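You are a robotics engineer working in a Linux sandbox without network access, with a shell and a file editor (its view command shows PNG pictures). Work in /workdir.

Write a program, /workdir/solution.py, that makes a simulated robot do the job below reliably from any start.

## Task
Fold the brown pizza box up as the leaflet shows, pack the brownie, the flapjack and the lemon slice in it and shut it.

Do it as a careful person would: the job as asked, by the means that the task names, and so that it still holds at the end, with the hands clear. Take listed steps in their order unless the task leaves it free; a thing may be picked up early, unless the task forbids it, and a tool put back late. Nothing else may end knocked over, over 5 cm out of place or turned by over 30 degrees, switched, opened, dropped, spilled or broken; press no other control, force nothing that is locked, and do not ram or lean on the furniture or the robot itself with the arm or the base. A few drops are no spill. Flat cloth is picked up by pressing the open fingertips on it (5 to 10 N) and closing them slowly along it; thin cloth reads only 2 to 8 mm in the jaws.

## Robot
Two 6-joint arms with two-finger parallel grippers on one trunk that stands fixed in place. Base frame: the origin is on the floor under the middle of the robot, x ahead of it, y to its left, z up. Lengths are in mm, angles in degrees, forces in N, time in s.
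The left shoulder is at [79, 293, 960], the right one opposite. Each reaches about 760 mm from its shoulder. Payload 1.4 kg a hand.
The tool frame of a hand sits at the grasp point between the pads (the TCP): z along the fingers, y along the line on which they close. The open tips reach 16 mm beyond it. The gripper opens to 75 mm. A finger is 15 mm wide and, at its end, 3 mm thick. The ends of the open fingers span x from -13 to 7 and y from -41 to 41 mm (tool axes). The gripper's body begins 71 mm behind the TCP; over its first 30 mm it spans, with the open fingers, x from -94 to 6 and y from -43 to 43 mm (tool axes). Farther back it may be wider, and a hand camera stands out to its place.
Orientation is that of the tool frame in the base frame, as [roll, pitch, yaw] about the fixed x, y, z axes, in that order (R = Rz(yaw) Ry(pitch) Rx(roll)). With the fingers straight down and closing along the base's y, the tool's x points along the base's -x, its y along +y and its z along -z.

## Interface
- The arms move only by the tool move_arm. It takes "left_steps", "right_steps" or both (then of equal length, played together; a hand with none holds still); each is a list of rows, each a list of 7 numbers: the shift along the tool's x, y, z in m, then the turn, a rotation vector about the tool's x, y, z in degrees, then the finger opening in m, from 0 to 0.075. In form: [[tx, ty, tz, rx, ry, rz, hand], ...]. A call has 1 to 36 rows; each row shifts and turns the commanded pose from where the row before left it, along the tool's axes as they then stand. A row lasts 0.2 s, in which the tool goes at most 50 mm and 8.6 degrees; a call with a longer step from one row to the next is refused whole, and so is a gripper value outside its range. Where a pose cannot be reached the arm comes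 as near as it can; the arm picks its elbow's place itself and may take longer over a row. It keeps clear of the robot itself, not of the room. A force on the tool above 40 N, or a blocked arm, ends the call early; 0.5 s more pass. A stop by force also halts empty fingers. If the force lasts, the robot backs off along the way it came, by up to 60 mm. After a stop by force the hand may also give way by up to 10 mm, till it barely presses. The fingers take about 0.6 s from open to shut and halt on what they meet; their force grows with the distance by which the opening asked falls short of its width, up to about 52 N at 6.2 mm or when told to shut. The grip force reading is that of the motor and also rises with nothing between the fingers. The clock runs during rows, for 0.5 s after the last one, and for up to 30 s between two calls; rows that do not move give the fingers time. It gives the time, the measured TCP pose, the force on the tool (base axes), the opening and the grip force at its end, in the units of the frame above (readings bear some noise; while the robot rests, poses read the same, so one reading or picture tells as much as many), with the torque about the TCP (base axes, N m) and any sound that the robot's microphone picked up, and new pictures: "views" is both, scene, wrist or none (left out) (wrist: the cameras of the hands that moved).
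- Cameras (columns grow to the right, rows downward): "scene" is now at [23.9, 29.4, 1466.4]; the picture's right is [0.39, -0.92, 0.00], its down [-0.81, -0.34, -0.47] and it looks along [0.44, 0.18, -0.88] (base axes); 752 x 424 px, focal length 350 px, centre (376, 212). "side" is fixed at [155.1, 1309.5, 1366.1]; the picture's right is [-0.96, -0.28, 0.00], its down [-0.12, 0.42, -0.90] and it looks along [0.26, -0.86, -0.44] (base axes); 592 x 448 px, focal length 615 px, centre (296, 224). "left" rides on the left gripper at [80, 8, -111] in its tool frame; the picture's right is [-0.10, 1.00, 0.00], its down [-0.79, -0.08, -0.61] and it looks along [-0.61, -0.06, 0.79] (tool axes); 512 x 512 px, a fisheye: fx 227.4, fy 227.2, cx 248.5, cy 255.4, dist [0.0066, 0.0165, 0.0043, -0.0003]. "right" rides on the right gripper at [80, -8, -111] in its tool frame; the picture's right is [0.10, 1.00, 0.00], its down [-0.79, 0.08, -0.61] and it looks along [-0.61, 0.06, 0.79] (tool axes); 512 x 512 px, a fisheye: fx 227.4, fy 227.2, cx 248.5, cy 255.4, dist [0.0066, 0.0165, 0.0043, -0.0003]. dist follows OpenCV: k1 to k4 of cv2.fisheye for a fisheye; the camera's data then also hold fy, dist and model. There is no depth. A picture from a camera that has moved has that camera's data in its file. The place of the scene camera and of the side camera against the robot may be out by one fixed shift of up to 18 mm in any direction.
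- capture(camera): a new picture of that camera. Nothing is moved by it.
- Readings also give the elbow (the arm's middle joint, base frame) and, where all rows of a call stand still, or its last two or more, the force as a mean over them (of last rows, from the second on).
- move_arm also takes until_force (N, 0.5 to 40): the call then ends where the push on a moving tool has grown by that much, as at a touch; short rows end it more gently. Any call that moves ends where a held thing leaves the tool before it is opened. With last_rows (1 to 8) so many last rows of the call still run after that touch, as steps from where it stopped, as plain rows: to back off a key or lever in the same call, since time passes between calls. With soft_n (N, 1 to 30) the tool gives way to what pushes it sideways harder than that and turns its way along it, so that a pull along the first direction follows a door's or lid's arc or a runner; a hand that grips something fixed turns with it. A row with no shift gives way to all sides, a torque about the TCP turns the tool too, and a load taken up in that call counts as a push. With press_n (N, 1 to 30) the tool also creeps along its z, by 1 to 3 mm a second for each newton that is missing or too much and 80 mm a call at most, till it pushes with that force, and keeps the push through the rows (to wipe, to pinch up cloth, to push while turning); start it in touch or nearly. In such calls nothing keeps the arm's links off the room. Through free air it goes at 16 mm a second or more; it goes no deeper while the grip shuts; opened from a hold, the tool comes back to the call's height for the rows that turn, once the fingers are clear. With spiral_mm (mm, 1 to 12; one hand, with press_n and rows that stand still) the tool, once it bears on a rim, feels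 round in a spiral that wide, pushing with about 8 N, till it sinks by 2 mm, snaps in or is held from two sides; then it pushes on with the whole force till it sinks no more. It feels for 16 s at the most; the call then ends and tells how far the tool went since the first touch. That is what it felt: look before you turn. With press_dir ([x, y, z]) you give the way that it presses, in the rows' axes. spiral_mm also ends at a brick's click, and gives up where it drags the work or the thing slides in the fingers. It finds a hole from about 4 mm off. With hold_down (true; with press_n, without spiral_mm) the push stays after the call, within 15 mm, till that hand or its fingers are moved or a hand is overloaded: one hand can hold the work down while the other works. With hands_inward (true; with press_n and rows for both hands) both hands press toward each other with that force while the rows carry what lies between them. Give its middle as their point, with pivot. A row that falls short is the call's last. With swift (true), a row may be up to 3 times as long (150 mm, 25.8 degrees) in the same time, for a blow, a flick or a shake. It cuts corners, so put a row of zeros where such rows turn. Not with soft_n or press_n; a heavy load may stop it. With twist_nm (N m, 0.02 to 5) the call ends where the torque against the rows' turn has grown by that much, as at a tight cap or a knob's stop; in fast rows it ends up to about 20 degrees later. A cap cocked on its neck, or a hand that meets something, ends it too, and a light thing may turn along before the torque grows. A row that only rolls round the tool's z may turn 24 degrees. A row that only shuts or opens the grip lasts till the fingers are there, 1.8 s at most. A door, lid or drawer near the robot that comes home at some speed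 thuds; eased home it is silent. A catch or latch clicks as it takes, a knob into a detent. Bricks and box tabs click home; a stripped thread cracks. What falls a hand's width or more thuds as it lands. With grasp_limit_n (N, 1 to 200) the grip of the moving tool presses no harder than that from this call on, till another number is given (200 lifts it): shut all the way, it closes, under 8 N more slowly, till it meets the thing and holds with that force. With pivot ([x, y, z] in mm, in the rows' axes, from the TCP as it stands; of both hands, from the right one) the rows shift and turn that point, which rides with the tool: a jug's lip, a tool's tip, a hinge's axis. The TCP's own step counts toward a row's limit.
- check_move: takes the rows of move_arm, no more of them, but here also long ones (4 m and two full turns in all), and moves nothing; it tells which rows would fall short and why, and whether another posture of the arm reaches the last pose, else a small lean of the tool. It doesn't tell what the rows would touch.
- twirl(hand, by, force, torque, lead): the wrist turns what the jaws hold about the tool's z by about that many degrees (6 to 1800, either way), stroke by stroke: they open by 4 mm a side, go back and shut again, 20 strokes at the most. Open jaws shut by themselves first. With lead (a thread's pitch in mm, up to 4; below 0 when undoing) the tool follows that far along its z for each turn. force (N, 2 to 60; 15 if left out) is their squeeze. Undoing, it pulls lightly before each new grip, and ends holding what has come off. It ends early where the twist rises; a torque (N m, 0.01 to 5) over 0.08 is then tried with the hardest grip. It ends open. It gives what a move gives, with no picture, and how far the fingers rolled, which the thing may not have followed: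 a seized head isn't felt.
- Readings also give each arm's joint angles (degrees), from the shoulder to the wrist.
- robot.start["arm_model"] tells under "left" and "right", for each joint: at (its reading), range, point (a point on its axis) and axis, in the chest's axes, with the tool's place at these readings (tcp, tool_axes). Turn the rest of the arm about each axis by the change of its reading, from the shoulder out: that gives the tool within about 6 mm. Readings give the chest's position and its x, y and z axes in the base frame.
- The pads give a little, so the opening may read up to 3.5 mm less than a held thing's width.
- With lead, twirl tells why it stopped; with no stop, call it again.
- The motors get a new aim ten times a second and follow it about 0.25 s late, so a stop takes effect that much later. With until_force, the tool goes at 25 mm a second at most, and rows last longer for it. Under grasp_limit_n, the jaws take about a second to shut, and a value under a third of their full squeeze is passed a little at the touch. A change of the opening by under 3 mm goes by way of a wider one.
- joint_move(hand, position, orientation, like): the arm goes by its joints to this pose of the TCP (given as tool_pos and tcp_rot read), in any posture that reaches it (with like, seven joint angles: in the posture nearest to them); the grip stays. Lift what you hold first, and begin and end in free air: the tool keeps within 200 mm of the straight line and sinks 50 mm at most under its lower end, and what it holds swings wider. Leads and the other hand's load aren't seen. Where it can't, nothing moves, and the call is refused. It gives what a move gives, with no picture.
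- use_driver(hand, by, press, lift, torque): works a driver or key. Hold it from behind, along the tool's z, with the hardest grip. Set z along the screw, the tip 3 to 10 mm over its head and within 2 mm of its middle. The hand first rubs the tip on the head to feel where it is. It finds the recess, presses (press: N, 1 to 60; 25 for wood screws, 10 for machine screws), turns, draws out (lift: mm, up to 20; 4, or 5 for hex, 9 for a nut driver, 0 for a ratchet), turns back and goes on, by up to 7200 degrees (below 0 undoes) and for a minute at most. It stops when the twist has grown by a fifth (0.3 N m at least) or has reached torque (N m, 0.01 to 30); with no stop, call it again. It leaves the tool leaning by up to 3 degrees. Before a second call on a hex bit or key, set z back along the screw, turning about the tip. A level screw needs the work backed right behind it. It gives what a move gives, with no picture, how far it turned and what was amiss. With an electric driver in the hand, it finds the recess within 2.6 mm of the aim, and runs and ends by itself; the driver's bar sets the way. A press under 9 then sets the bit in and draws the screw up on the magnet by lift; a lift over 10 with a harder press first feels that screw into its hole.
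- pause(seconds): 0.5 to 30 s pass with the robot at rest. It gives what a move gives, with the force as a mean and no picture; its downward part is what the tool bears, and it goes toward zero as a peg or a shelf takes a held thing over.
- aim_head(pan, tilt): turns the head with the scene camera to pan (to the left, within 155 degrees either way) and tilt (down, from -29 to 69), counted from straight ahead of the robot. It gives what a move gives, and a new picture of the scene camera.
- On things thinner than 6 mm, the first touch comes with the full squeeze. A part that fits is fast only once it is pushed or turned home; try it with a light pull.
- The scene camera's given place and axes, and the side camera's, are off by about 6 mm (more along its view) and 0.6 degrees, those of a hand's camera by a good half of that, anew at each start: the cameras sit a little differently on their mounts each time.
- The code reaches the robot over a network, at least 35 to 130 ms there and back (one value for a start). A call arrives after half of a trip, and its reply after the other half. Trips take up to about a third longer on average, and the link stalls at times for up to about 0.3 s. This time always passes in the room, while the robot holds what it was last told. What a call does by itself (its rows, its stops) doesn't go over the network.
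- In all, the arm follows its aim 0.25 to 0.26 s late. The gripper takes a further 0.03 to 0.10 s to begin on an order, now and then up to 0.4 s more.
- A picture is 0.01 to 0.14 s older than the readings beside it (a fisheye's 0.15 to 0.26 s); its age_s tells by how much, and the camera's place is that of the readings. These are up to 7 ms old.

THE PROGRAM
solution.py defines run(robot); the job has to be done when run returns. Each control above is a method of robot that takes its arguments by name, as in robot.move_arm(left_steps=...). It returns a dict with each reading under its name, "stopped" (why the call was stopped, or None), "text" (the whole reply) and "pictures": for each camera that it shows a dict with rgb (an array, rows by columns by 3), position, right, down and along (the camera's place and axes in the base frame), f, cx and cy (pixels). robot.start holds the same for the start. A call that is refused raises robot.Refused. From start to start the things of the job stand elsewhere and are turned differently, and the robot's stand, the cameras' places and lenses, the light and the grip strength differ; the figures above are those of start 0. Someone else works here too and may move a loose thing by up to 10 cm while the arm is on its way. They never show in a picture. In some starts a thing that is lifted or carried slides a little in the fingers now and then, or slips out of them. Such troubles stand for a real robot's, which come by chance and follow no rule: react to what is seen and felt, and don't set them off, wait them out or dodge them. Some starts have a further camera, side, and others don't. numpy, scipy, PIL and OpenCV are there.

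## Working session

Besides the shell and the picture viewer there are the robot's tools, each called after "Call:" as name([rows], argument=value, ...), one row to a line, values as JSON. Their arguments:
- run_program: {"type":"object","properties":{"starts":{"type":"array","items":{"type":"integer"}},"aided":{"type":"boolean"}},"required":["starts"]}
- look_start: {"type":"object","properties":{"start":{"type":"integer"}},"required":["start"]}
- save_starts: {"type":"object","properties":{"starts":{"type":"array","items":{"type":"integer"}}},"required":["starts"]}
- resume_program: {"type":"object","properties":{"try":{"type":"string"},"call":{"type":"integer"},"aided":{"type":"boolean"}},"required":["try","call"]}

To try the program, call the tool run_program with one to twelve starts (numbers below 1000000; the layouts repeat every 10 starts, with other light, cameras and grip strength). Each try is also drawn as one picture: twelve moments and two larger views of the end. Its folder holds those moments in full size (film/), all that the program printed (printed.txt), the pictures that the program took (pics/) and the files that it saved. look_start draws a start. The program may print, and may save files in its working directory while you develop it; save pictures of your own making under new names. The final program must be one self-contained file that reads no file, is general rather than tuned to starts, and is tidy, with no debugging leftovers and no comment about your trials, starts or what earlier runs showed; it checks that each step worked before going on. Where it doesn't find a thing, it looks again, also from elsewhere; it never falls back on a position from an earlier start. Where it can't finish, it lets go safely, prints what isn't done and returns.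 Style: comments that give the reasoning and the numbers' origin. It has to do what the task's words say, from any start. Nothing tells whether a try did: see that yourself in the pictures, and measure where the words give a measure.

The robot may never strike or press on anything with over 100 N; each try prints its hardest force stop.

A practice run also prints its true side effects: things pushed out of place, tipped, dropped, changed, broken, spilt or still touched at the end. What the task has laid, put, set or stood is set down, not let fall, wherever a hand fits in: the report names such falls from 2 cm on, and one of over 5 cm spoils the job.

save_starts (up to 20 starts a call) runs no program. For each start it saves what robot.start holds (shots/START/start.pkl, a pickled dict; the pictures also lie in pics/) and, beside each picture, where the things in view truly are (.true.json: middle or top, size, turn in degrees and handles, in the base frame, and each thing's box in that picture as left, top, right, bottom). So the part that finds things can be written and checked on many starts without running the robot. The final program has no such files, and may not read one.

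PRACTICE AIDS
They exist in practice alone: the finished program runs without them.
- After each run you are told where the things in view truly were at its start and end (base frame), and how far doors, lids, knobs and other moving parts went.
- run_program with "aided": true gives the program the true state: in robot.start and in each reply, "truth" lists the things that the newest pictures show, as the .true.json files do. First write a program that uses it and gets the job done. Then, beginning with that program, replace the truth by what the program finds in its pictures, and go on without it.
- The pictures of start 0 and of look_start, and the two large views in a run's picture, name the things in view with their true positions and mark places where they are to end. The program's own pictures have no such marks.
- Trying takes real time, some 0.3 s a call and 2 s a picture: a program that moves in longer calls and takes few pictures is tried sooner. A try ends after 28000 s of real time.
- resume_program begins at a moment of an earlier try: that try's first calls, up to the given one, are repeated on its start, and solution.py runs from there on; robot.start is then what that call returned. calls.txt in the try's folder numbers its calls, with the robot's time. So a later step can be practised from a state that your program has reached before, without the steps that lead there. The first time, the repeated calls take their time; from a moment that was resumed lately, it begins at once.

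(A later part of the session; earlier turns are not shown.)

```bash
cd /workdir; ls; ls dev; cat mkall; cat mkfinal; wc -l dev/*.py
```

```text
__pycache__
dev
dev_bak_072
dev_bak_075
dev_bak_077
lg
mk
mkall
mkfinal
pics
runs
shots
solution.py
start0
sum
tmp
a_core.py
b_box.py
base0.py
c_see.py
d_job0.py
dry
e.py
e2.py
e3.py
f_fold.py
g0.py
g_lid.py
geo.py
h_cake.py
i_run.py
kin.py
kin0.py
o1.py
o10.py
o11.py
o12.py
o13.py
o14.py
o15.py
o16.py
o17.py
o18.py
o19.py
o2.py
o20.py
o3.py
o4.py
o5.py
o6.py
o7.py
o8.py
o9.py
plan.py
q_.py
sub.py
t1.py
t2.py
t3.py
t4.py
t5.py
t6.py
tr.py
util.py
v0.py
v1.py
v10.py
v11.py
v12.py
v2.py
v3.py
v4.py
v5.py
v6.py
v7.py
v8.py
v9.py
vv.py
vw
w1.py
w2.py
w3.py
z_dev.py
#!/bin/bash
cd /workdir/dev; ../mk "$@" f_fold.py g_lid.py h_cake.py i_run.py e.py
#!/bin/bash
cd /workdir/dev; cat a_core.py b_box.py c_see.py d_job0.py f_fold.py g_lid.py h_cake.py i_run.py | grep -v '#D$' > ../solution.py
cd ..; python3 -m py_compile solution.py && (python3 -m pyflakes solution.py 2>/dev/null; wc -l solution.py; grep -nE 'LOG|show\(|where\(self|fingers\(self|mark\(|keep\(|versus|gauge' solution.py)
   309 dev/a_core.py
   155 dev/b_box.py
    19 dev/base0.py
   305 dev/c_see.py
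   236 dev/d_job0.py
    12 dev/e.py
     7 dev/e2.py
    18 dev/e3.py
   414 dev/f_fold.py
     4 dev/g0.py
   241 dev/g_lid.py
    27 dev/geo.py
   298 dev/h_cake.py
    30 dev/i_run.py
    54 dev/kin.py
    15 dev/kin0.py
    22 dev/o1.py
    37 dev/o10.py
    29 dev/o11.py
    32 dev/o12.py
    30 dev/o13.py
    15 dev/o14.py
    22 dev/o15.py
    28 dev/o16.py
    17 dev/o17.py
    16 dev/o18.py
    15 dev/o19.py
    66 dev/o2.py
    17 dev/o20.py
    32 dev/o3.py
    14 dev/o4.py
    19 dev/o5.py
    16 dev/o6.py
    17 dev/o7.py
    37 dev/o8.py
    23 dev/o9.py
    67 dev/plan.py
    10 dev/q_.py
     5 dev/sub.py
    14 dev/t1.py
    25 dev/t2.py
    28 dev/t3.py
    12 dev/t4.py
     6 dev/t5.py
     3 dev/t6.py
     8 dev/tr.py
    34 dev/util.py
    12 dev/v0.py
    11 dev/v1.py
    36 dev/v10.py
    12 dev/v11.py
    24 dev/v12.py
    19 dev/v2.py
    11 dev/v3.py
    12 dev/v4.py
     9 dev/v5.py
    27 dev/v6.py
    10 dev/v7.py
    29 dev/v8.py
    11 dev/v9.py
    24 dev/vv.py
    11 dev/w1.py
     7 dev/w2.py
    21 dev/w3.py
    98 dev/z_dev.py
  3244 total
```

```bash
cd /workdir/dev; cat z_dev.py; cat i_run.py; cat dry
```

```text
import pickle, base64, traceback, time
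np.set_printoptions(precision=1, suppress=True, linewidth=220, legacy='1.25')
_log = None
def LOG(*a):
    global _log
    if _log is None: _log = open('log.txt', 'w')
    print(*[round(float(x), 1) if isinstance(x, (float, np.floating)) else vec(*x) if isinstance(x, tuple) else x for x in a], file=_log, flush=True)
TRUE_NAMES = {'left side': 'side-', 'right side': 'side+', 'left front ear': 'front ear-', 'right front ear': 'front ear+',
              'left back ear': 'back ear-', 'right back ear': 'back ear+', 'front wall': 'front', 'wall top': 'top',
              'inner wall': 'inner', 'back wall': 'back', 'lid': 'lid', 'lid flap': 'flap', 'left lid wing': 'wing-', 'right lid wing': 'wing+'}
class Counted:
    def __init__(s, robot, n):
        s._r, s.n, s.start, s.Refused, s.truth, s.fresh, s.truths = robot, n, robot.start, robot.Refused, {}, set(), {}
        s.take(robot.start)
    def take(s, r):
        if r.get('truth'):
            s.fresh = set()
            for t in r['truth']:
                n = t['name'].replace('brown pizza box', '').strip() or 'box'
                n = TRUE_NAMES.get(n, n); s.truth[n] = t; s.fresh.add(n)
    def __getattr__(s, k):
        f = getattr(s._r, k)
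        def g(**a):
            r = f(**a); s.n += 1; s.take(r); s.pic = r.get('pictures')
            ex = [l for l in r['text'].split('\n') if not l.startswith(('left_', 'right_', 'time_s', 'chest', 'head', 'left joints', 'right joints'))]
            ex = [l for l in ex if not l.startswith('stops so far')]
            if ex and k == 'move_arm': LOG('   #', s.n, ex)
            if r.get('stopped') and 'held thing' not in r['stopped']: LOG('   ##', [l for l in r['text'].split('\n') if 'joint angles' in l or 'tool_pos' in l or 'contact_force' in l or 'gap' in l])
            return r
        return g
FILM = False
STOP = 99
def show(j, tag='', cam=None, always=False):
    """logs the truth"""
    r = j.robot
    if not (FILM or always): return
    if cam: j.call('capture', camera=cam)
    b = r.truth.get('box')
    LOG('T', r.n, tag, b and (b['centre'], b['yaw'], b['tilt']).__repr__(), {n: t['now'] for n, t in r.truth.items() if 'now' in t and n in r.fresh and abs(t['now']) > .5 and (FILM or n in (('front', 'top', 'inner') if j.stage < 6 else ('back', 'lid', 'flap')))})
def where(j, h, tag=''):
    a = j.arms[h]
    LOG(' ', j.robot.n, tag, h[0], 'at', j.box.local(a.pose()[0]), 'miss', j.miss(h) @ j.box.R, 'F', a.force @ j.box.R, 'gap', a.opening)
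def plain(v):
    if isinstance(v, (Arm, Thing)): return ('OBJ', type(v).__name__, plain(v.__dict__))
    if isinstance(v, dict): return {k: plain(x) for k, x in v.items()}
    return v
def obj(v):
    if isinstance(v, tuple) and len(v) == 3 and isinstance(v[0], str) and v[0] == 'OBJ':
        o = object.__new__(globals()[v[1]]); o.__dict__.update(obj(v[2]))
        if v[1] == 'Box': o.angles.setdefault('rock', o.__dict__.pop('rock', 0.0))
        return o
    if isinstance(v, dict): return {k: obj(x) for k, x in v.items()}
    return v
def mark(j, name):
    d = {k: v for k, v in j.__dict__.items() if k not in ('robot', 'last')}
    pickle.dump((j.robot.n, plain(d), j.robot.truth), open('mark_%s.pkl' % name.replace(' ', '_'), 'wb'))
    LOG('== MARK', name, 'call', j.robot.n, 't', j.last['time_s'])
def keep(j, view, cam):
    r = j.robot
    pickle.dump((cam, view.p, view.R, {k: cv2.imencode('.png', np.ascontiguousarray(v))[1] if k == 'rgb' else v for k, v in r.pic[cam].items()}, plain(j.box), plain(j.cakes), {n: r.truth[n] for n in r.fresh}, getattr(j, 'gauge', None)), open('view_%03d.pkl' % r.n, 'wb'))
def gauge(j):
    t = j.robot.truth.get('box')
    if t:
        j.gauge = (j.box.place.copy(), vec(*t['centre'][:2], t['yaw']))
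        LOG('gauge', j.gauge[0] - j.gauge[1], 'edges', j.edge, j.end, 'scene', j.scene is not None, 'fingers', *[a.fingers for a in j.arms.values()])
def true_place(g, t):
    a, b = g
    return vec(*(a[:2] + turn(UP * (a[2] - b[2]))[:2, :2] @ (t['centre'][:2] - b[:2])), t['yaw'] + a[2] - b[2])
def versus(j, tag, cake=None):
    r = j.robot
    if cake is not None:
        e = (cake.place - true_place(j.gauge, r.truth[cake.name]) + (0, 0, 90)) if cake.name in r.fresh else None
        LOG('V', r.n, tag, cake.name, cake.place, 'err', None if e is None else vec(e[0], e[1], e[2] % 180 - 90)); return
    LOG('V', r.n, tag, j.box.place, 'err', j.box.place - true_place(j.gauge, r.truth['box']) if 'box' in r.fresh else None,
        ' '.join('%s %.0f/%s' % (n.replace('back ear', 'be').replace('front ear', 'fe'), a, round(r.truth[n]['now']) if n in r.fresh else '') for n, a in j.box.angles.items() if abs(a) > 1 or n in r.fresh and abs(r.truth[n]['now']) > 1))
def make(cls, robot):
    if RESUME is None: return cls(Counted(robot, 0))
    n, d, truth = pickle.loads(base64.b64decode(RESUME[min(RESUME, key=lambda t: abs(t - robot.start['time_s']))]))
    j = cls(Counted(robot, n)); j.__dict__.update(obj(d))
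    if 'longer' in d: j.edge, j.end, j.gauge = 245, -360, (vec(415 - 5.3, 106.6, .65), vec(415, 100, 0))
    j.robot.truth = {**truth, **j.robot.truth}
    return j
def fingers(j, h, tag):
    a = j.arms[h]; p, R = a.pose(); b = j.box; o = R[:, 1] * a.opening / 2
    LOG('  ', j.robot.n, tag, 'grip', j.last[h + '_grasp_force'], 'gap', a.opening, 'tips', b.local(p - o), b.local(p + o), 'F', a.force @ b.R)

BOXES = [[458,228],[496,136],[497,46],[457,71],[388.55,132.87],[479,292],[492,44],[444,280],[457,251],[522,115]]
INDUCE = {1: 'drop', 4: 'drop', 3: 90}
_did = []
def induce(j, tag):
    for t in j.robot.start.get('truth') or ():
        if t['name'] == 'brown pizza box' and RESUME is None:
            L = int(np.argmin(np.linalg.norm(np.array(BOXES) - t['centre'][:2], axis=1)))
            if INDUCE.get(L) == tag and not _did:
                if tag == 'drop': j.play({'right': [(j.arms['right'].told, 50.0)]}, rest=3)
                _did.append(1); raise Failed('INDUCED %s' % tag)


# ---------------------------------------------------------------- the job

# Each step with the number of goes that it gets; those with one go repeat their own parts till they have worked.
STEPS = (('find the box', Packer.get_ready, 3),
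         ('make room for folding', Packer.clear_cakes, 3),
         ('slide the flat box into reach', Packer.place_blank, 3),
         ('fold the sides up', Packer.fold_sides, 1),
         ('fold the ears in', Packer.fold_ears, 1),
         ('roll the front wall over the ears', Packer.fold_front, 1),
         ('raise the back wall and the lid', Packer.raise_back, 1),
         ("fold in the lid's wings and flap", Packer.fold_lid_edges, 1),
         ('pack the cakes', Packer.pack, 1),
         ('shut the lid', Packer.shut, 1))


def run(robot):
    job = Packer(robot)
    job = make(Packer, robot)   #D
    for k, (what, step, goes) in enumerate(STEPS):
        if k < getattr(job, 'stage', 0): continue   #D
        job.stage = k   #D
        if RESUME and k == 5 and job.curl() > 5: job.look_at_front()   #D
        if k == STOP: return   #D
        if not any(job.attempt(what, lambda: step(job)) for _ in range(goes)):
            print('Not done:', '; '.join(what for what, _, _ in STEPS[k:]))
            return
        job.stage = k + 1; mark(job, 'K%d' % (k + 1))   #D
    print('The box is folded, packed and shut.')
#!/usr/bin/env python3
# dry [layouts]: runs solution.py against a robot that is always where it was aimed, with perfect eyes
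import sys,os,pickle,json,traceback; sys.path.insert(0,'/workdir'); os.chdir('/workdir/tmp')
import solution as S, numpy as np
S.RESUME=None
for n in ('keep','versus','gauge','mark','where','fingers','show','induce'): setattr(S,n,lambda *a,**k:None)
def LOG(*a):
    if a and isinstance(a[0],str) and (a[0].startswith('!!') or 'Error' in a[0] or 'Failed' in a[0]): print(*a)
S.LOG=LOG
G=dict(S.__dict__); src=open('/workdir/dev/plan.py').read(); exec(src[src.index('def hull'):src.index('def fold_axes')]+src[src.index('def plate'):src.index('def path_balls')],G)
EDGE=[295,332,295,247,243,292,285,238,285,290]; END=[-360,-365,-464,-465,-360,-262,-415,-320,-350,-368]
def here(): return ' '.join([f'{f.name}:{f.lineno}' for f in traceback.extract_stack() if 'solution' in f.filename and f.name not in('move','orders','step','<dictcomp>','<lambda>','insist')][-2:])
def fs(): return {f.name for f in traceback.extract_stack()}
low={}; cur={}
def note(k,v,*more):
    if v<low.get(k,(99,))[0]: low[k]=(round(v),'L%d'%cur['L'],*more)
def call(self,name,**a):
    self.robot.n+=1
    for h,arm in self.arms.items():
        arm.q=arm.aim_q+S.PLAY*arm.way; arm.opening=arm.gap
        if arm.gap==0: arm.opening=40 if fs()&{'lift','set_down','bring_over','lay'} else 0 if 'press_roll' in fs() else 8 if h=='right' and fs()&{'grip_wall','roll_over','lock_roll','carry'} else 2
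    self.heard+=' click' if 'press_roll' in here() else ''
    return {**cur['st'],'stopped':None}
S.Body.call=call
o=S.Arm.order
def order(self,p,R,push):
    r=self.solve(p,R)[1]
    if r<12: note((self.hand,here()),r,p.round(),self.solve(p,R)[0].round())
    out=o(self,p,R,push)
    P,A,tcp,ax=S.links(self.hand,self.aim_q); J=np.c_[np.cross(A,(tcp-P)/1000),A]
    f=np.linalg.norm(np.linalg.solve(J,self.way*S.vec(.5,1.4,1.3,1,.9,.7)*S.STIFF+J@push)[:3])
    if f>PH: note(('phantom',self.hand,here()),-f,p.round(),self.aim_q.round())
    H=G['hull'](self.gap); z=(p+H[:,:3]@R.T)[:,2]-H[:,3]-S.TABLE
    k=np.argmin(np.where(H[:,2]<-40,z,99))
    if z[k]<25: note(('table',self.hand,here()),z[k],H[k],p.round())
    return out
PH=float(os.environ.get('PH',33))
S.Arm.order=order
op=S.Body.play
def play(self,orders,*a,**k):
    for i in range(0,max(len(o) for o in orders.values()),2):
        B={}
        for h,arm in self.arms.items():
            q,g=orders[h][min(i,len(orders[h])-1)] if h in orders else (arm.told,arm.gap)
            _,_,p,R=S.links(h,q); B[h]=G['balls'](h,p+R@S.TIP,R,g)[0]
        for tag,v,lim in (('apart',G['apart'](B['left'],B['right']),42),('plate',min(G['plate'](b[:27]) for b in B.values()),36)):
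            if v<lim: note((tag,here()),v,'row',i)
    return op(self,orders,*a,**k)
S.Body.play=play
E=S.Eyes
class V:
    def coloured(s,n): return None
    def pixels(s,P): return P
S.sample=lambda im,P: 1.*(np.arange(len(P))<29)
E.hand_view=E.scene_view=lambda *a:V()
E.seen_in=lambda s,v:s.box
def survey(self,postures):
    self.park(*S.HANDS); self.box=self.box or S.Box(*cur['T']['brown pizza box']); self.edge,self.end=EDGE[cur['L']],END[cur['L']]
    for hand,s in S.SIDE.items():
        for x,y,z,out,aside,roll in postures: self.move(**{hand:self.look_way(hand,self.box.at(0,0,z)+(x,s*y,0),out,s*aside,s*roll)})
        p,R=self.arms[hand].aim; self.move(**{hand:[S.Way(p+40*S.UP,R),self.park_way(hand)]})
E.survey=survey
def fit_box(self,views,unsure=(),**k):
    for n in unsure:
        if n=='front': pass
        if 'ear' in n: self.box.angles[n]=88
    return self.box
E.fit_box=fit_box
S.Folder.bears=lambda *a:True
def cake_in(self,view,cake,*a,**k): 
    c=cake.moved(cur['T'][cake.name]); return c
S.Packer.cake_in=cake_in
for fn in ('draw','lift','let_go','shove'):
    def wrap(fn=fn,f=getattr(S.Packer,fn)):
        def g(self,*a,**k):
            if fn=='let_go': p,R=self.arms['right'].aim; cur['T'][cur['held']]=S.vec(p[0]-12*R[0,0],p[1]-12*R[1,0],np.degrees(np.arctan2(R[1,0],R[0,0]))%180); cur['moves']+=' %s>%d,%d'%(cur['held'][0],p[0],p[1])
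            r=f(self,*a,**k)
            if fn=='draw': cur['T'][a[0]][:2]=a[1][:2]; cur['moves']+=' %s~%d,%d'%(a[0][0],*a[1][:2])
            if fn=='shove': cur['T'][a[0]][:2]=self.box.at(-8,a[1],0)[:2]
            if fn=='lift': cur['held']=a[0]
            return r
        setattr(S.Packer,fn,g)
    wrap()
BOX=[[458,228,-3.8],[496,136,1.7],[497,46,16.7],[457,71,22.4],[388.55,132.87,-11.05],[479,292,21],[492,44,18],[444,280,12],[457,251,-16.4],[522,115,9.3]]
for L in map(int,sys.argv[1:] or range(10)):
    T={}
    for k in (L,L+10):
        for f in ('scene','right','left'): T.update({t['name']:S.vec(*t['centre'][:2],t['yaw']) for t in json.load(open(f'/workdir/shots/{k}/pics/000_{f}.true.json'))['things'] if t['name'] in S.CAKES})
    T['brown pizza box']=BOX[L]
    cur.update(L=L,T=T,moves='',st=pickle.load(open(f'/workdir/shots/{L}/start.pkl','rb')))
    class Rb: start=cur['st']; Refused=KeyError
    S.run(Rb()); print(L,cur['moves'],flush=True)
for k,v in low.items(): print(*k,*v)
```

```bash
cd /workdir/dev; cat a_core.py b_box.py
```

```text
import copy
import re

import cv2
import numpy as np
from scipy.ndimage import gaussian_filter, map_coordinates
from scipy.optimize import least_squares
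from scipy.spatial import ConvexHull
from scipy.spatial.transform import Rotation

HANDS = ('left', 'right')
SIDE = {'left': 1.0, 'right': -1.0}
UP = np.array([0.0, 0.0, 1.0])
TABLE = 740.0


class Failed(Exception):
    """A step did not work and cannot be put right."""


# ---------------------------------------------------------------- geometry

def vec(*a):
    return np.array(a, float)


def unit(v):
    v = np.asarray(v, float)
    return v / np.linalg.norm(v)


def turn(v):
    """Rotation matrix of a rotation vector in degrees."""
    return cv2.Rodrigues(np.radians(np.asarray(v, float)))[0]


def turn_of(R):
    return np.degrees(Rotation.from_matrix(R).as_rotvec())


def cosd(a):
    return np.cos(np.radians(a))


def sind(a):
    return np.sin(np.radians(a))


def frame(z, x):
    """Tool axes with the fingers along z and the camera as near to x as can be."""
    z = unit(z)
    x = unit(np.asarray(x, float) - z * np.dot(x, z))
    return np.c_[x, np.cross(z, x), z]


# The arm's links, from arm_model with all joints turned back to zero.
RANGE = np.array([[-148, 173], [-88, 118], [2, 175], [-88, 88], [2, 178], [-118, 118]], float)
UPPER, FORE, KINK = 264.0, np.hypot(60, 245), np.degrees(np.arctan2(60, 245))


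def links(hand, q):
    """Points on the six joint axes, the axes, and the TCP's pose, for a faultless arm."""
    s = SIDE[hand]
    steps = [(60, 300 * s, 960), (20, 0, 0), (0, 0, 264), (-60, 0, 245), (0, 0, 74), (0, 0, 0)]
    axes = [(0, 0, -s), (0, 1, 0), (0, 1, 0), (0, 1, 0), (-s, 0, 0), (0, 1, 0)]
    p, R, P, A = np.zeros(3), np.eye(3), [], []
    for step, axis, angle in zip(steps, axes, q):
        p = p + R @ step
        P.append(p)
        A.append(R @ axis)
        R = R @ turn(np.multiply(axis, angle))
    return (np.array(P), np.array(A), p + R @ (44, -166.3 * s, 0),
            R @ np.array([[1, 0, 0], [0, 0, -s], [0, s, 0]]))


def joints_for(hand, p, R):
    """Elbow-up joint angles for a TCP pose, and the room left to the nearest limit in degrees.
    The last 12 mm of the reach are not used: with a straight elbow, friction reads as 40 N."""
    s, x, z = SIDE[hand], R[:, 0], R[:, 2]
    w = p - 166.3 * z - 44 * x - (60, 300 * s, 960)
    swing = np.arctan2(w[1], w[0])
    out = vec(np.cos(swing), np.sin(swing), 0)
    pitch = np.arctan2(z @ out, z[2]) % (2 * np.pi)
    r, h = w @ out - 20 - 74 * np.sin(pitch), w[2] - 74 * np.cos(pitch)
    bend = np.arccos(np.clip((r * r + h * h - UPPER ** 2 - FORE ** 2) / (2 * UPPER * FORE), -1, 1))
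    lean = np.arctan2(r, h) - np.arctan2(FORE * np.sin(bend), UPPER + FORE * np.cos(bend))
    x0 = np.cos(pitch) * out - np.sin(pitch) * UP
    q = np.degrees([-s * swing, lean, bend, pitch - lean - bend,
                    np.arccos(np.clip(s * (z[0] * out[1] - z[1] * out[0]), -1, 1)),
                    -s * np.arctan2(np.cross(x0, x) @ z, x0 @ x)]) + vec(0, 0, KINK, -KINK, 0, 0)
    return q, min((q - RANGE[:, 0]).min(), (RANGE[:, 1] - q).min(), (UPPER + FORE - np.hypot(r, h) - 12) / 1.5)


# ---------------------------------------------------------------- the arms

TIP = vec(0, 0, 16)                                   # middle of the fingers' ends, from the TCP
PLAY = vec(0.17, 0.0, 0.0, 0.13, 0.22, 0.26)          # half the gears' backlash, degrees
STIFF = np.radians(vec(80, 80, 80, 10, 10, 10))       # joint stiffness, N m a degree
BASE_MIDDLE = vec(400, 0, 800)


class Arm:
    """One arm: how it differs from a faultless one, its friction, and what it was last told.

    All poses outside this class are true poses of the fingers' ends ("the tip")."""

    def __init__(self, hand, reading):
        self.hand = hand
        self.fault = np.zeros(18)      # joint zeros (6), shift and turn of the base (6) and of the camera (6)
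        self.fingers = np.zeros(3)     # where the camera sees the tip, against where it should be
        self.drag = np.array([[0.4, 1.2, 1.1, 0.8, 0.7, 0.6]] * 2)   # lag by friction, going down and going up
        self.way = np.zeros(6)         # the way that each joint last went
        self.gap = 75.0
        self.read(reading)
        self.told = self.q.copy()
        self.aim = self.pose()
        self.aim_q = self.q.copy()
        self.push = np.zeros(6)

    def read(self, reading):
        """The pose reads finer than the joint angles, so the joints are taken from it."""
        R = Rotation.from_euler('xyz', reading[self.hand + '_tcp_rot'], degrees=True).as_matrix()
        self.q = joints_for(self.hand, vec(*reading[self.hand + '_tool_pos']), R)[0]
        self.force = vec(*reading.get(self.hand + '_mean force', reading[self.hand + '_contact_force']))
        self.opening = reading[self.hand + '_finger_gap']

    def mount(self, q, way, fault):
        """True pose of the tool frame that the camera's data refer to."""
        _, _, p, R = links(self.hand, q + fault[:6] - PLAY * way)
        B = turn(fault[9:12])
        p, R = B @ (p - BASE_MIDDLE) + BASE_MIDDLE + fault[6:9], B @ R
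        return p + R @ fault[12:15], R @ turn(fault[15:18])

    def pose(self, q=None):
        p, R = self.mount(self.q if q is None else q, self.way, self.fault)
        return p + R @ (TIP + self.fingers), R

    def solve(self, p, R):
        """Joint readings (backlash aside) that bring the tip to a pose, and the room left."""
        f = self.fault
        Rf = R @ turn(f[15:18]).T
        pf = p - R @ (TIP + self.fingers) - Rf @ f[12:15]
        B = turn(f[9:12])
        q, room = joints_for(self.hand, B.T @ (pf - f[6:9] - BASE_MIDDLE) + BASE_MIDDLE, B.T @ Rf)
        q = q - f[:6]
        return q, min(room, (q - RANGE[:, 0]).min(), (RANGE[:, 1] - q).min())

    def order(self, p, R, push):
        """The joint order that brings the tip to a pose: past it by each joint's friction,
        and by the give of the soft joints under the force that the tip is to exert."""
        q, room = self.solve(p, R)
        if room < 0:
            raise Failed('the %s hand cannot reach %s' % (self.hand, np.round(p)))
        step = q - self.aim_q
        self.way = np.clip(self.way + step / 0.12, -1, 1)
        self.aim, self.aim_q, self.push = (p, R), q, push
        P, A, tcp, axes = links(self.hand, q)
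        give = (np.cross(A, (tcp + axes @ TIP - P) / 1000) @ push[:3] + A @ push[3:]) / STIFF
        q = q + self.way * (PLAY + np.where(self.way > 0, self.drag[1], self.drag[0]))
        # An arm counts as blocked once it stays about 110 mm behind its order.
        for share in np.arange(1, 0, -0.03):
            if np.linalg.norm(links(self.hand, q + share * give)[2] - tcp) < 100:
                break
        return q + share * give

    def force_for(self, shift):
        """The change of push that would move the tip so far, were it free."""
        P, A, tcp, axes = links(self.hand, self.q)
        J = np.cross(A, tcp + axes @ TIP - P)
        return np.linalg.solve(J.T @ (J * np.radians(1 / STIFF)[:, None]) / 1000, shift)

    def rows_to(self, q, gap):
        """Rows from the last order to a new one; one row, unless that would be too long."""
        _, _, p0, R0 = links(self.hand, self.told)
        _, _, p1, R1 = links(self.hand, q)
        spin = turn_of(R0.T @ R1)
        self.told, self.gap = q, gap
        return R0.T @ (p1 - p0), spin, gap


def cut_rows(shift, spin, gap, n):
    return [[*(turn(spin * i / n).T @ shift / n / 1000), *(spin / n), gap / 1000] for i in range(n)]


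class Way:
    """A pose on a hand's way. speed is in mm a row; push is the force that the hand is to exert
    (at the tip, or at the point `at`), and twist a torque on top of it.
    The tip goes there in a straight line or, if `free`, by turning each joint evenly."""

    def __init__(self, p, R, gap=None, speed=35.0, push=(0, 0, 0), at=None, twist=(0, 0, 0), free=False):
        self.p, self.R, self.gap, self.speed, self.free = vec(*p), R, gap, speed, free
        self.push = np.r_[push, vec(*twist) + (0 if at is None else np.cross(at - self.p, push) / 1000)]


class Body:
    """Moves the hands along ways given in true coordinates."""

    def __init__(self, robot):
        self.robot = robot
        self.last = robot.start
        self.arms = {h: Arm(h, robot.start) for h in HANDS}
        self.heard = ''

    def call(self, name, **args):
        reply = getattr(self.robot, name)(**args)
        if 'left_tool_pos' in reply:
            self.last = reply
            for arm in self.arms.values():
                arm.read(reply)
        self.heard += ' '.join(line for line in reply['text'].split('\n') if 'sound' in line or 'hear' in line)
        return reply

    def orders(self, hand, ways):
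        arm, out = self.arms[hand], []
        gap = arm.gap
        for w in ways:
            (p0, R0), push0, gap0 = arm.aim, arm.push, gap
            gap = gap if w.gap is None else w.gap
            spin = turn_of(R0.T @ w.R)
            n = int(np.ceil(max(np.linalg.norm(w.p - p0) / w.speed, np.linalg.norm(spin) / min(7.0, 2.5 + w.speed / 4),
                                np.linalg.norm((w.push - push0) * (1, 1, 1, 5, 5, 5)) / 3.0, abs(gap - gap0) / 25.0, 1)))
            q0, q1 = arm.aim_q, arm.solve(w.p, w.R)[0]
            for t in np.arange(1, n + 1) / n:
                p, R = p0 + (w.p - p0) * t, R0 @ turn(spin * t)
                if w.free and t < 1:
                    p, R = arm.pose(q0 + (q1 - q0) * t + PLAY * arm.way)
                out.append((arm.order(p, R, push0 + (w.push - push0) * t), gap0 + (gap - gap0) * t))
        return out

    def play(self, orders, rest=1, carrying=False, **options):
        """Sends joint orders as rows, both hands in step."""
        count, done = max(len(o) for o in orders.values()) + rest, 0
        while done < count:
            rows, owner = {h: [] for h in orders}, []
            while done < count and len(owner) < 30:
                legs = {h: self.arms[h].rows_to(*o[min(done, len(o) - 1)]) for h, o in orders.items()}
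                n = max(int(max(np.linalg.norm(s) / 49.0, np.linalg.norm(r) / 8.4)) + 1 for s, r, _ in legs.values())
                for h in orders:
                    rows[h] += cut_rows(*legs[h], n)
                owner += [done] * n
                done += 1
            reply = self.call('move_arm', **{h + '_steps': r for h, r in rows.items()}, **options)
            why = reply['stopped'] or ''.join(line for line in reply['text'].split('\n') if 'out of reach' in line)
            if not why:
                continue
            if reply['stopped']:      # a stop lets both arms go slack
                orders = {h: orders.get(h, [(arm.told, arm.gap)]) for h, arm in self.arms.items()}
            for h in orders:
                self.arms[h].told = self.arms[h].q.copy()
            if 'held thing' in why and not carrying:
                # Card that touches both fingers counts as held; its coming free is no mishap.
                row = re.search(r'row (\d+)', why)
                done = min(owner[min(int(row[1]), len(owner)) - 1] if row else done, count - 1)
                continue
            for h in orders:
                arm = self.arms[h]
                arm.aim, arm.aim_q, arm.push = arm.pose(), arm.q.copy(), np.zeros(6)
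            raise Failed('a move was cut short: ' + why)

    def move(self, rest=1, left=None, right=None, **options):
        ways = {h: w if isinstance(w, list) else [w] for h, w in zip(HANDS, (left, right)) if w}
        self.play({h: self.orders(h, w) for h, w in ways.items()}, rest, **options)

    def release(self, hand, way, **options):
        """Opens the fingers and waits till they read so: a hand that rose sooner would take the work along."""
        for _ in range(3):
            self.move(**{hand: way}, rest=3, **options)
            if self.arms[hand].opening > way.gap - 8:
                return
        raise Failed('the %s fingers do not open' % hand)

    def miss(self, hand):
        arm = self.arms[hand]
        return arm.pose()[0] - arm.aim[0]

    def settle(self, *hands, within=1.0):
        """In free air: nudges each joint that has stuck short of its aim, or slid past it."""
        for _ in range(3):
            orders = {}
            for h in hands:
                arm = self.arms[h]
                if np.linalg.norm(self.miss(h)) < within:
                    continue
                left = arm.aim_q + PLAY * arm.way - arm.q
                q = arm.told.copy()
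                for j in np.nonzero(abs(left) > 0.06)[0]:
                    s = np.sign(left[j])
                    if (arm.told[j] - arm.q[j]) * s > 0.6 * arm.drag[int(s > 0), j]:
                        q[j] += left[j]
                    else:
                        q[j] = arm.aim_q[j] + s * (PLAY[j] + 0.9 * arm.drag[int(s > 0), j])
                    arm.way[j] = s
                orders[h] = [(q, arm.gap)]
            if not orders:
                return
            before = {h: self.arms[h].q.copy() for h in orders}
            LOG('      settle', *[self.miss(h) for h in orders])   #D
            self.play(orders, rest=2)      # the soft arm swings for about 0.4 s after a step
            for h in orders:
                self.learn_drag(h, before[h], 0.08)

    def learn_drag(self, hand, before, least):
        """A joint that has just crept toward its order lags it by exactly its friction."""
        arm = self.arms[hand]
        for j in range(6):
            s = np.sign(arm.q[j] - before[j])
            lag = (arm.told[j] - arm.q[j]) * s
            if abs(arm.q[j] - before[j]) > least and s == arm.way[j] and 0 < lag < 2.5:
                arm.drag[int(s > 0), j] += 0.35 * (lag - arm.drag[int(s > 0), j])


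# ---------------------------------------------------------------- the box

CARD = 2.9
FACE = CARD / 2
BASE_W, BASE_L, WALL = 91.6, 96.6, 53.0


def whole(half):
    return half + [(-x, y) for x, y in half[::-1]]


def make_panels():
    """The flat blank in its own frame: x across, y from the front wall to the lid, z up from
    the card's middle. Each panel: its parent, a point on its crease, the crease's axis (a
    positive turn folds it up), and its outline, anticlockwise."""
    P = {'base': (None, (0, 0), (0, 0), whole([(91.6, -96.6), (91.6, 96.6)])),
         'front': ('base', (0, -96.6), (-1, 0), whole([(91.6, -149.6), (91.6, -96.6)])),
         'top': ('front', (0, -149.6), (-1, 0), whole([(88.5, -156.5), (88.5, -149.6)])),
         'inner': ('top', (0, -156.5), (-1, 0), whole([(34, -207.6), (34, -210.7), (68, -210.7), (68, -207.6),
                                                      (86.7, -207.6), (88.5, -156.5)])),
         'back': ('base', (0, 96.6), (1, 0), whole([(90.3, 96.6), (90.3, 149.5)])),
         'lid': ('back', (0, 149.5), (1, 0), whole([(87, 149.5), (87, 333)])),
         'flap': ('lid', (0, 333), (1, 0), whole([(82.4, 333), (70.8, 378.8)]))}
    for name, s in (('+', 1), ('-', -1)):
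        def own(points):
            return [(s * x, y) for x, y in points][::s]
        P['side' + name] = ('base', (91.6 * s, 0), (0, -s), own([(91.6, -93.1), (144.8, -93.1), (144.8, 93.1), (91.6, 93.1)]))
        P['front ear' + name] = ('side' + name, (0, -93.1), (-1, 0),
                                 own([(93.5, -153.2), (133.2, -153.2), (142.9, -133.7), (142.9, -93.1), (93.5, -93.1)]))
        P['back ear' + name] = ('side' + name, (0, 93.1), (1, 0),
                                own([(93.5, 93.1), (142.9, 93.1), (142.9, 133.7), (133.2, 153.4), (93.5, 153.4)]))
        P['wing' + name] = ('lid', (87 * s, 0), (0, -s), own([(87, 156), (99, 160.5), (111, 169), (122.5, 185),
                                                              (132.5, 205), (132.5, 310), (87, 326.8)]))
    return {n: (parent, vec(*at, 0), vec(*axis, 0), np.c_[np.array(line, float), np.zeros(len(line))])
            for n, (parent, at, axis, line) in P.items()}


PANELS = make_panels()
CREASES = [n for n in PANELS if n != 'base']


def panel_poses(angles):
    """Each panel's turn and shift from the flat blank, in the box's frame."""
    out = {'base': (np.eye(3), np.zeros(3))}
    for name in CREASES:
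        parent, at, axis, _ = PANELS[name]
        R, t = out[parent]
        Q = turn(axis * angles[name])
        out[name] = (R @ Q, R @ (at - Q @ at) + t)
    return out


def family(name):
    """The numbers of the panels that turn with a crease."""
    return [list(PANELS).index(name)] + [k for child in CREASES if PANELS[child][0] == name for k in family(child)]


class Faces:
    """A thing's flat faces, and points along their outlines with the outward direction at each."""

    def __init__(self, lines, thickness, step):
        self.lines, self.half, self.hulls = lines, thickness / 2, []
        face, at, out = [], [], []
        for k, line in enumerate(lines):
            self.hulls.append(ConvexHull(line[:, :2]).equations)
            for a, b in zip(line, np.roll(line, -1, 0)):
                length = np.linalg.norm(b - a)
                for t in np.linspace(3.5, length - 3.5, max(2, int(length / step))) if length > 12 else ():
                    face.append(k)
                    at.append(a + (b - a) * t / length)
                    out.append(np.cross(b - a, UP) / length)
        self.face, self.at, self.out = np.array(face), np.array(at), np.array(out)


class Thing:
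    """Something on the table: its place (x, y, yaw) and the angles of its creases, if any."""

    def __init__(self, x, y, yaw):
        self.place, self.angles = vec(x, y, yaw), {}

    def moved(self, place=None, **angles):
        """The same thing at another place, or with some creases at other angles."""
        other = copy.copy(self)
        other.place, other.angles = vec(*(self.place if place is None else place)), {**self.angles, **angles}
        return other

    def corners(self):
        return [line @ R.T + t for line, R, t in zip(self.faces.lines, *self.poses())]

    def distance(self, place):
        """How far it lies from a place; a degree counts as 2 mm, as it does 115 mm from the middle."""
        return np.linalg.norm((self.place - place) * (1, 1, 2))


class Box(Thing):
    """The box. Besides its creases' angles it has one more, 'rock': how far it is tipped forward about
    the foot of its front wall."""
    faces = Faces([line for _, _, _, line in PANELS.values()], CARD, 5.0)
    foot = vec(0, -BASE_L - FACE, -FACE)
    name = 'card'

    def __init__(self, x, y, yaw):
        super().__init__(x, y, yaw)
        self.angles = dict.fromkeys((*CREASES, 'rock'), 0.0)

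    @property
    def R(self):
        return turn(UP * self.place[2]) @ turn((self.angles['rock'], 0, 0))

    def at(self, *p):
        """A point of the box's frame in the room."""
        return vec(*self.place[:2], TABLE + FACE) + turn(UP * self.place[2]) @ self.foot + self.R @ (p - self.foot)

    def local(self, p):
        return (p - self.at(0, 0, 0)) @ self.R

    def poses(self):
        R, t = map(np.array, zip(*panel_poses(self.angles).values()))
        return self.R @ R, t @ self.R.T + self.at(0, 0, 0)

    def point(self, name, x, y, z=0.0):
        """A point of the flat blank in the room, and its panel's axes."""
        R, t = panel_poses(self.angles)[name]
        return self.at(*(R @ vec(x, y, z) + t)), self.R @ R


CAKE = vec(100, 40, 21)


class Cake(Thing):
    """A slice: a block whose length lies along its yaw."""
    faces = Faces([np.c_[whole([(a / 2, -b / 2), (a / 2, b / 2)]), np.zeros(4)]
                   for a, b in CAKE[[[0, 1], [0, 2], [0, 2], [2, 1], [2, 1]]]], 0.0, 4.0)
    sides = np.array([turn(v) for v in ((0, 0, 0), (90, 0, 0), (-90, 0, 0), (0, 90, 0), (0, -90, 0))])

    def __init__(self, name, x, y, yaw, floor=TABLE):
        super().__init__(x, y, yaw)
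        self.name, self.floor = name, floor

    def poses(self):
        R = turn(UP * self.place[2])
        return R @ self.sides, (self.sides[:, :, 2] * CAKE / 2) @ R.T + vec(*self.place[:2], self.floor + CAKE[2] / 2)


def crease(box, name, along=0.0):
    """A crease in the room: the point `along` mm from its middle (counted in the blank's x or y),
    its axis, and the parent panel's outward direction and normal."""
    parent, at, axis, line = PANELS[name]
    R, t = panel_poses(box.angles)[parent]
    run = abs(axis)
    on = line[np.linalg.norm(np.cross(line - at, axis), axis=1) < 0.1] @ run
    p = at + run * ((on.min() + on.max()) / 2 + along)
    return box.at(*(R @ p + t)), box.R @ R @ axis, box.R @ R @ np.cross(UP, axis), box.R @ R @ UP
```

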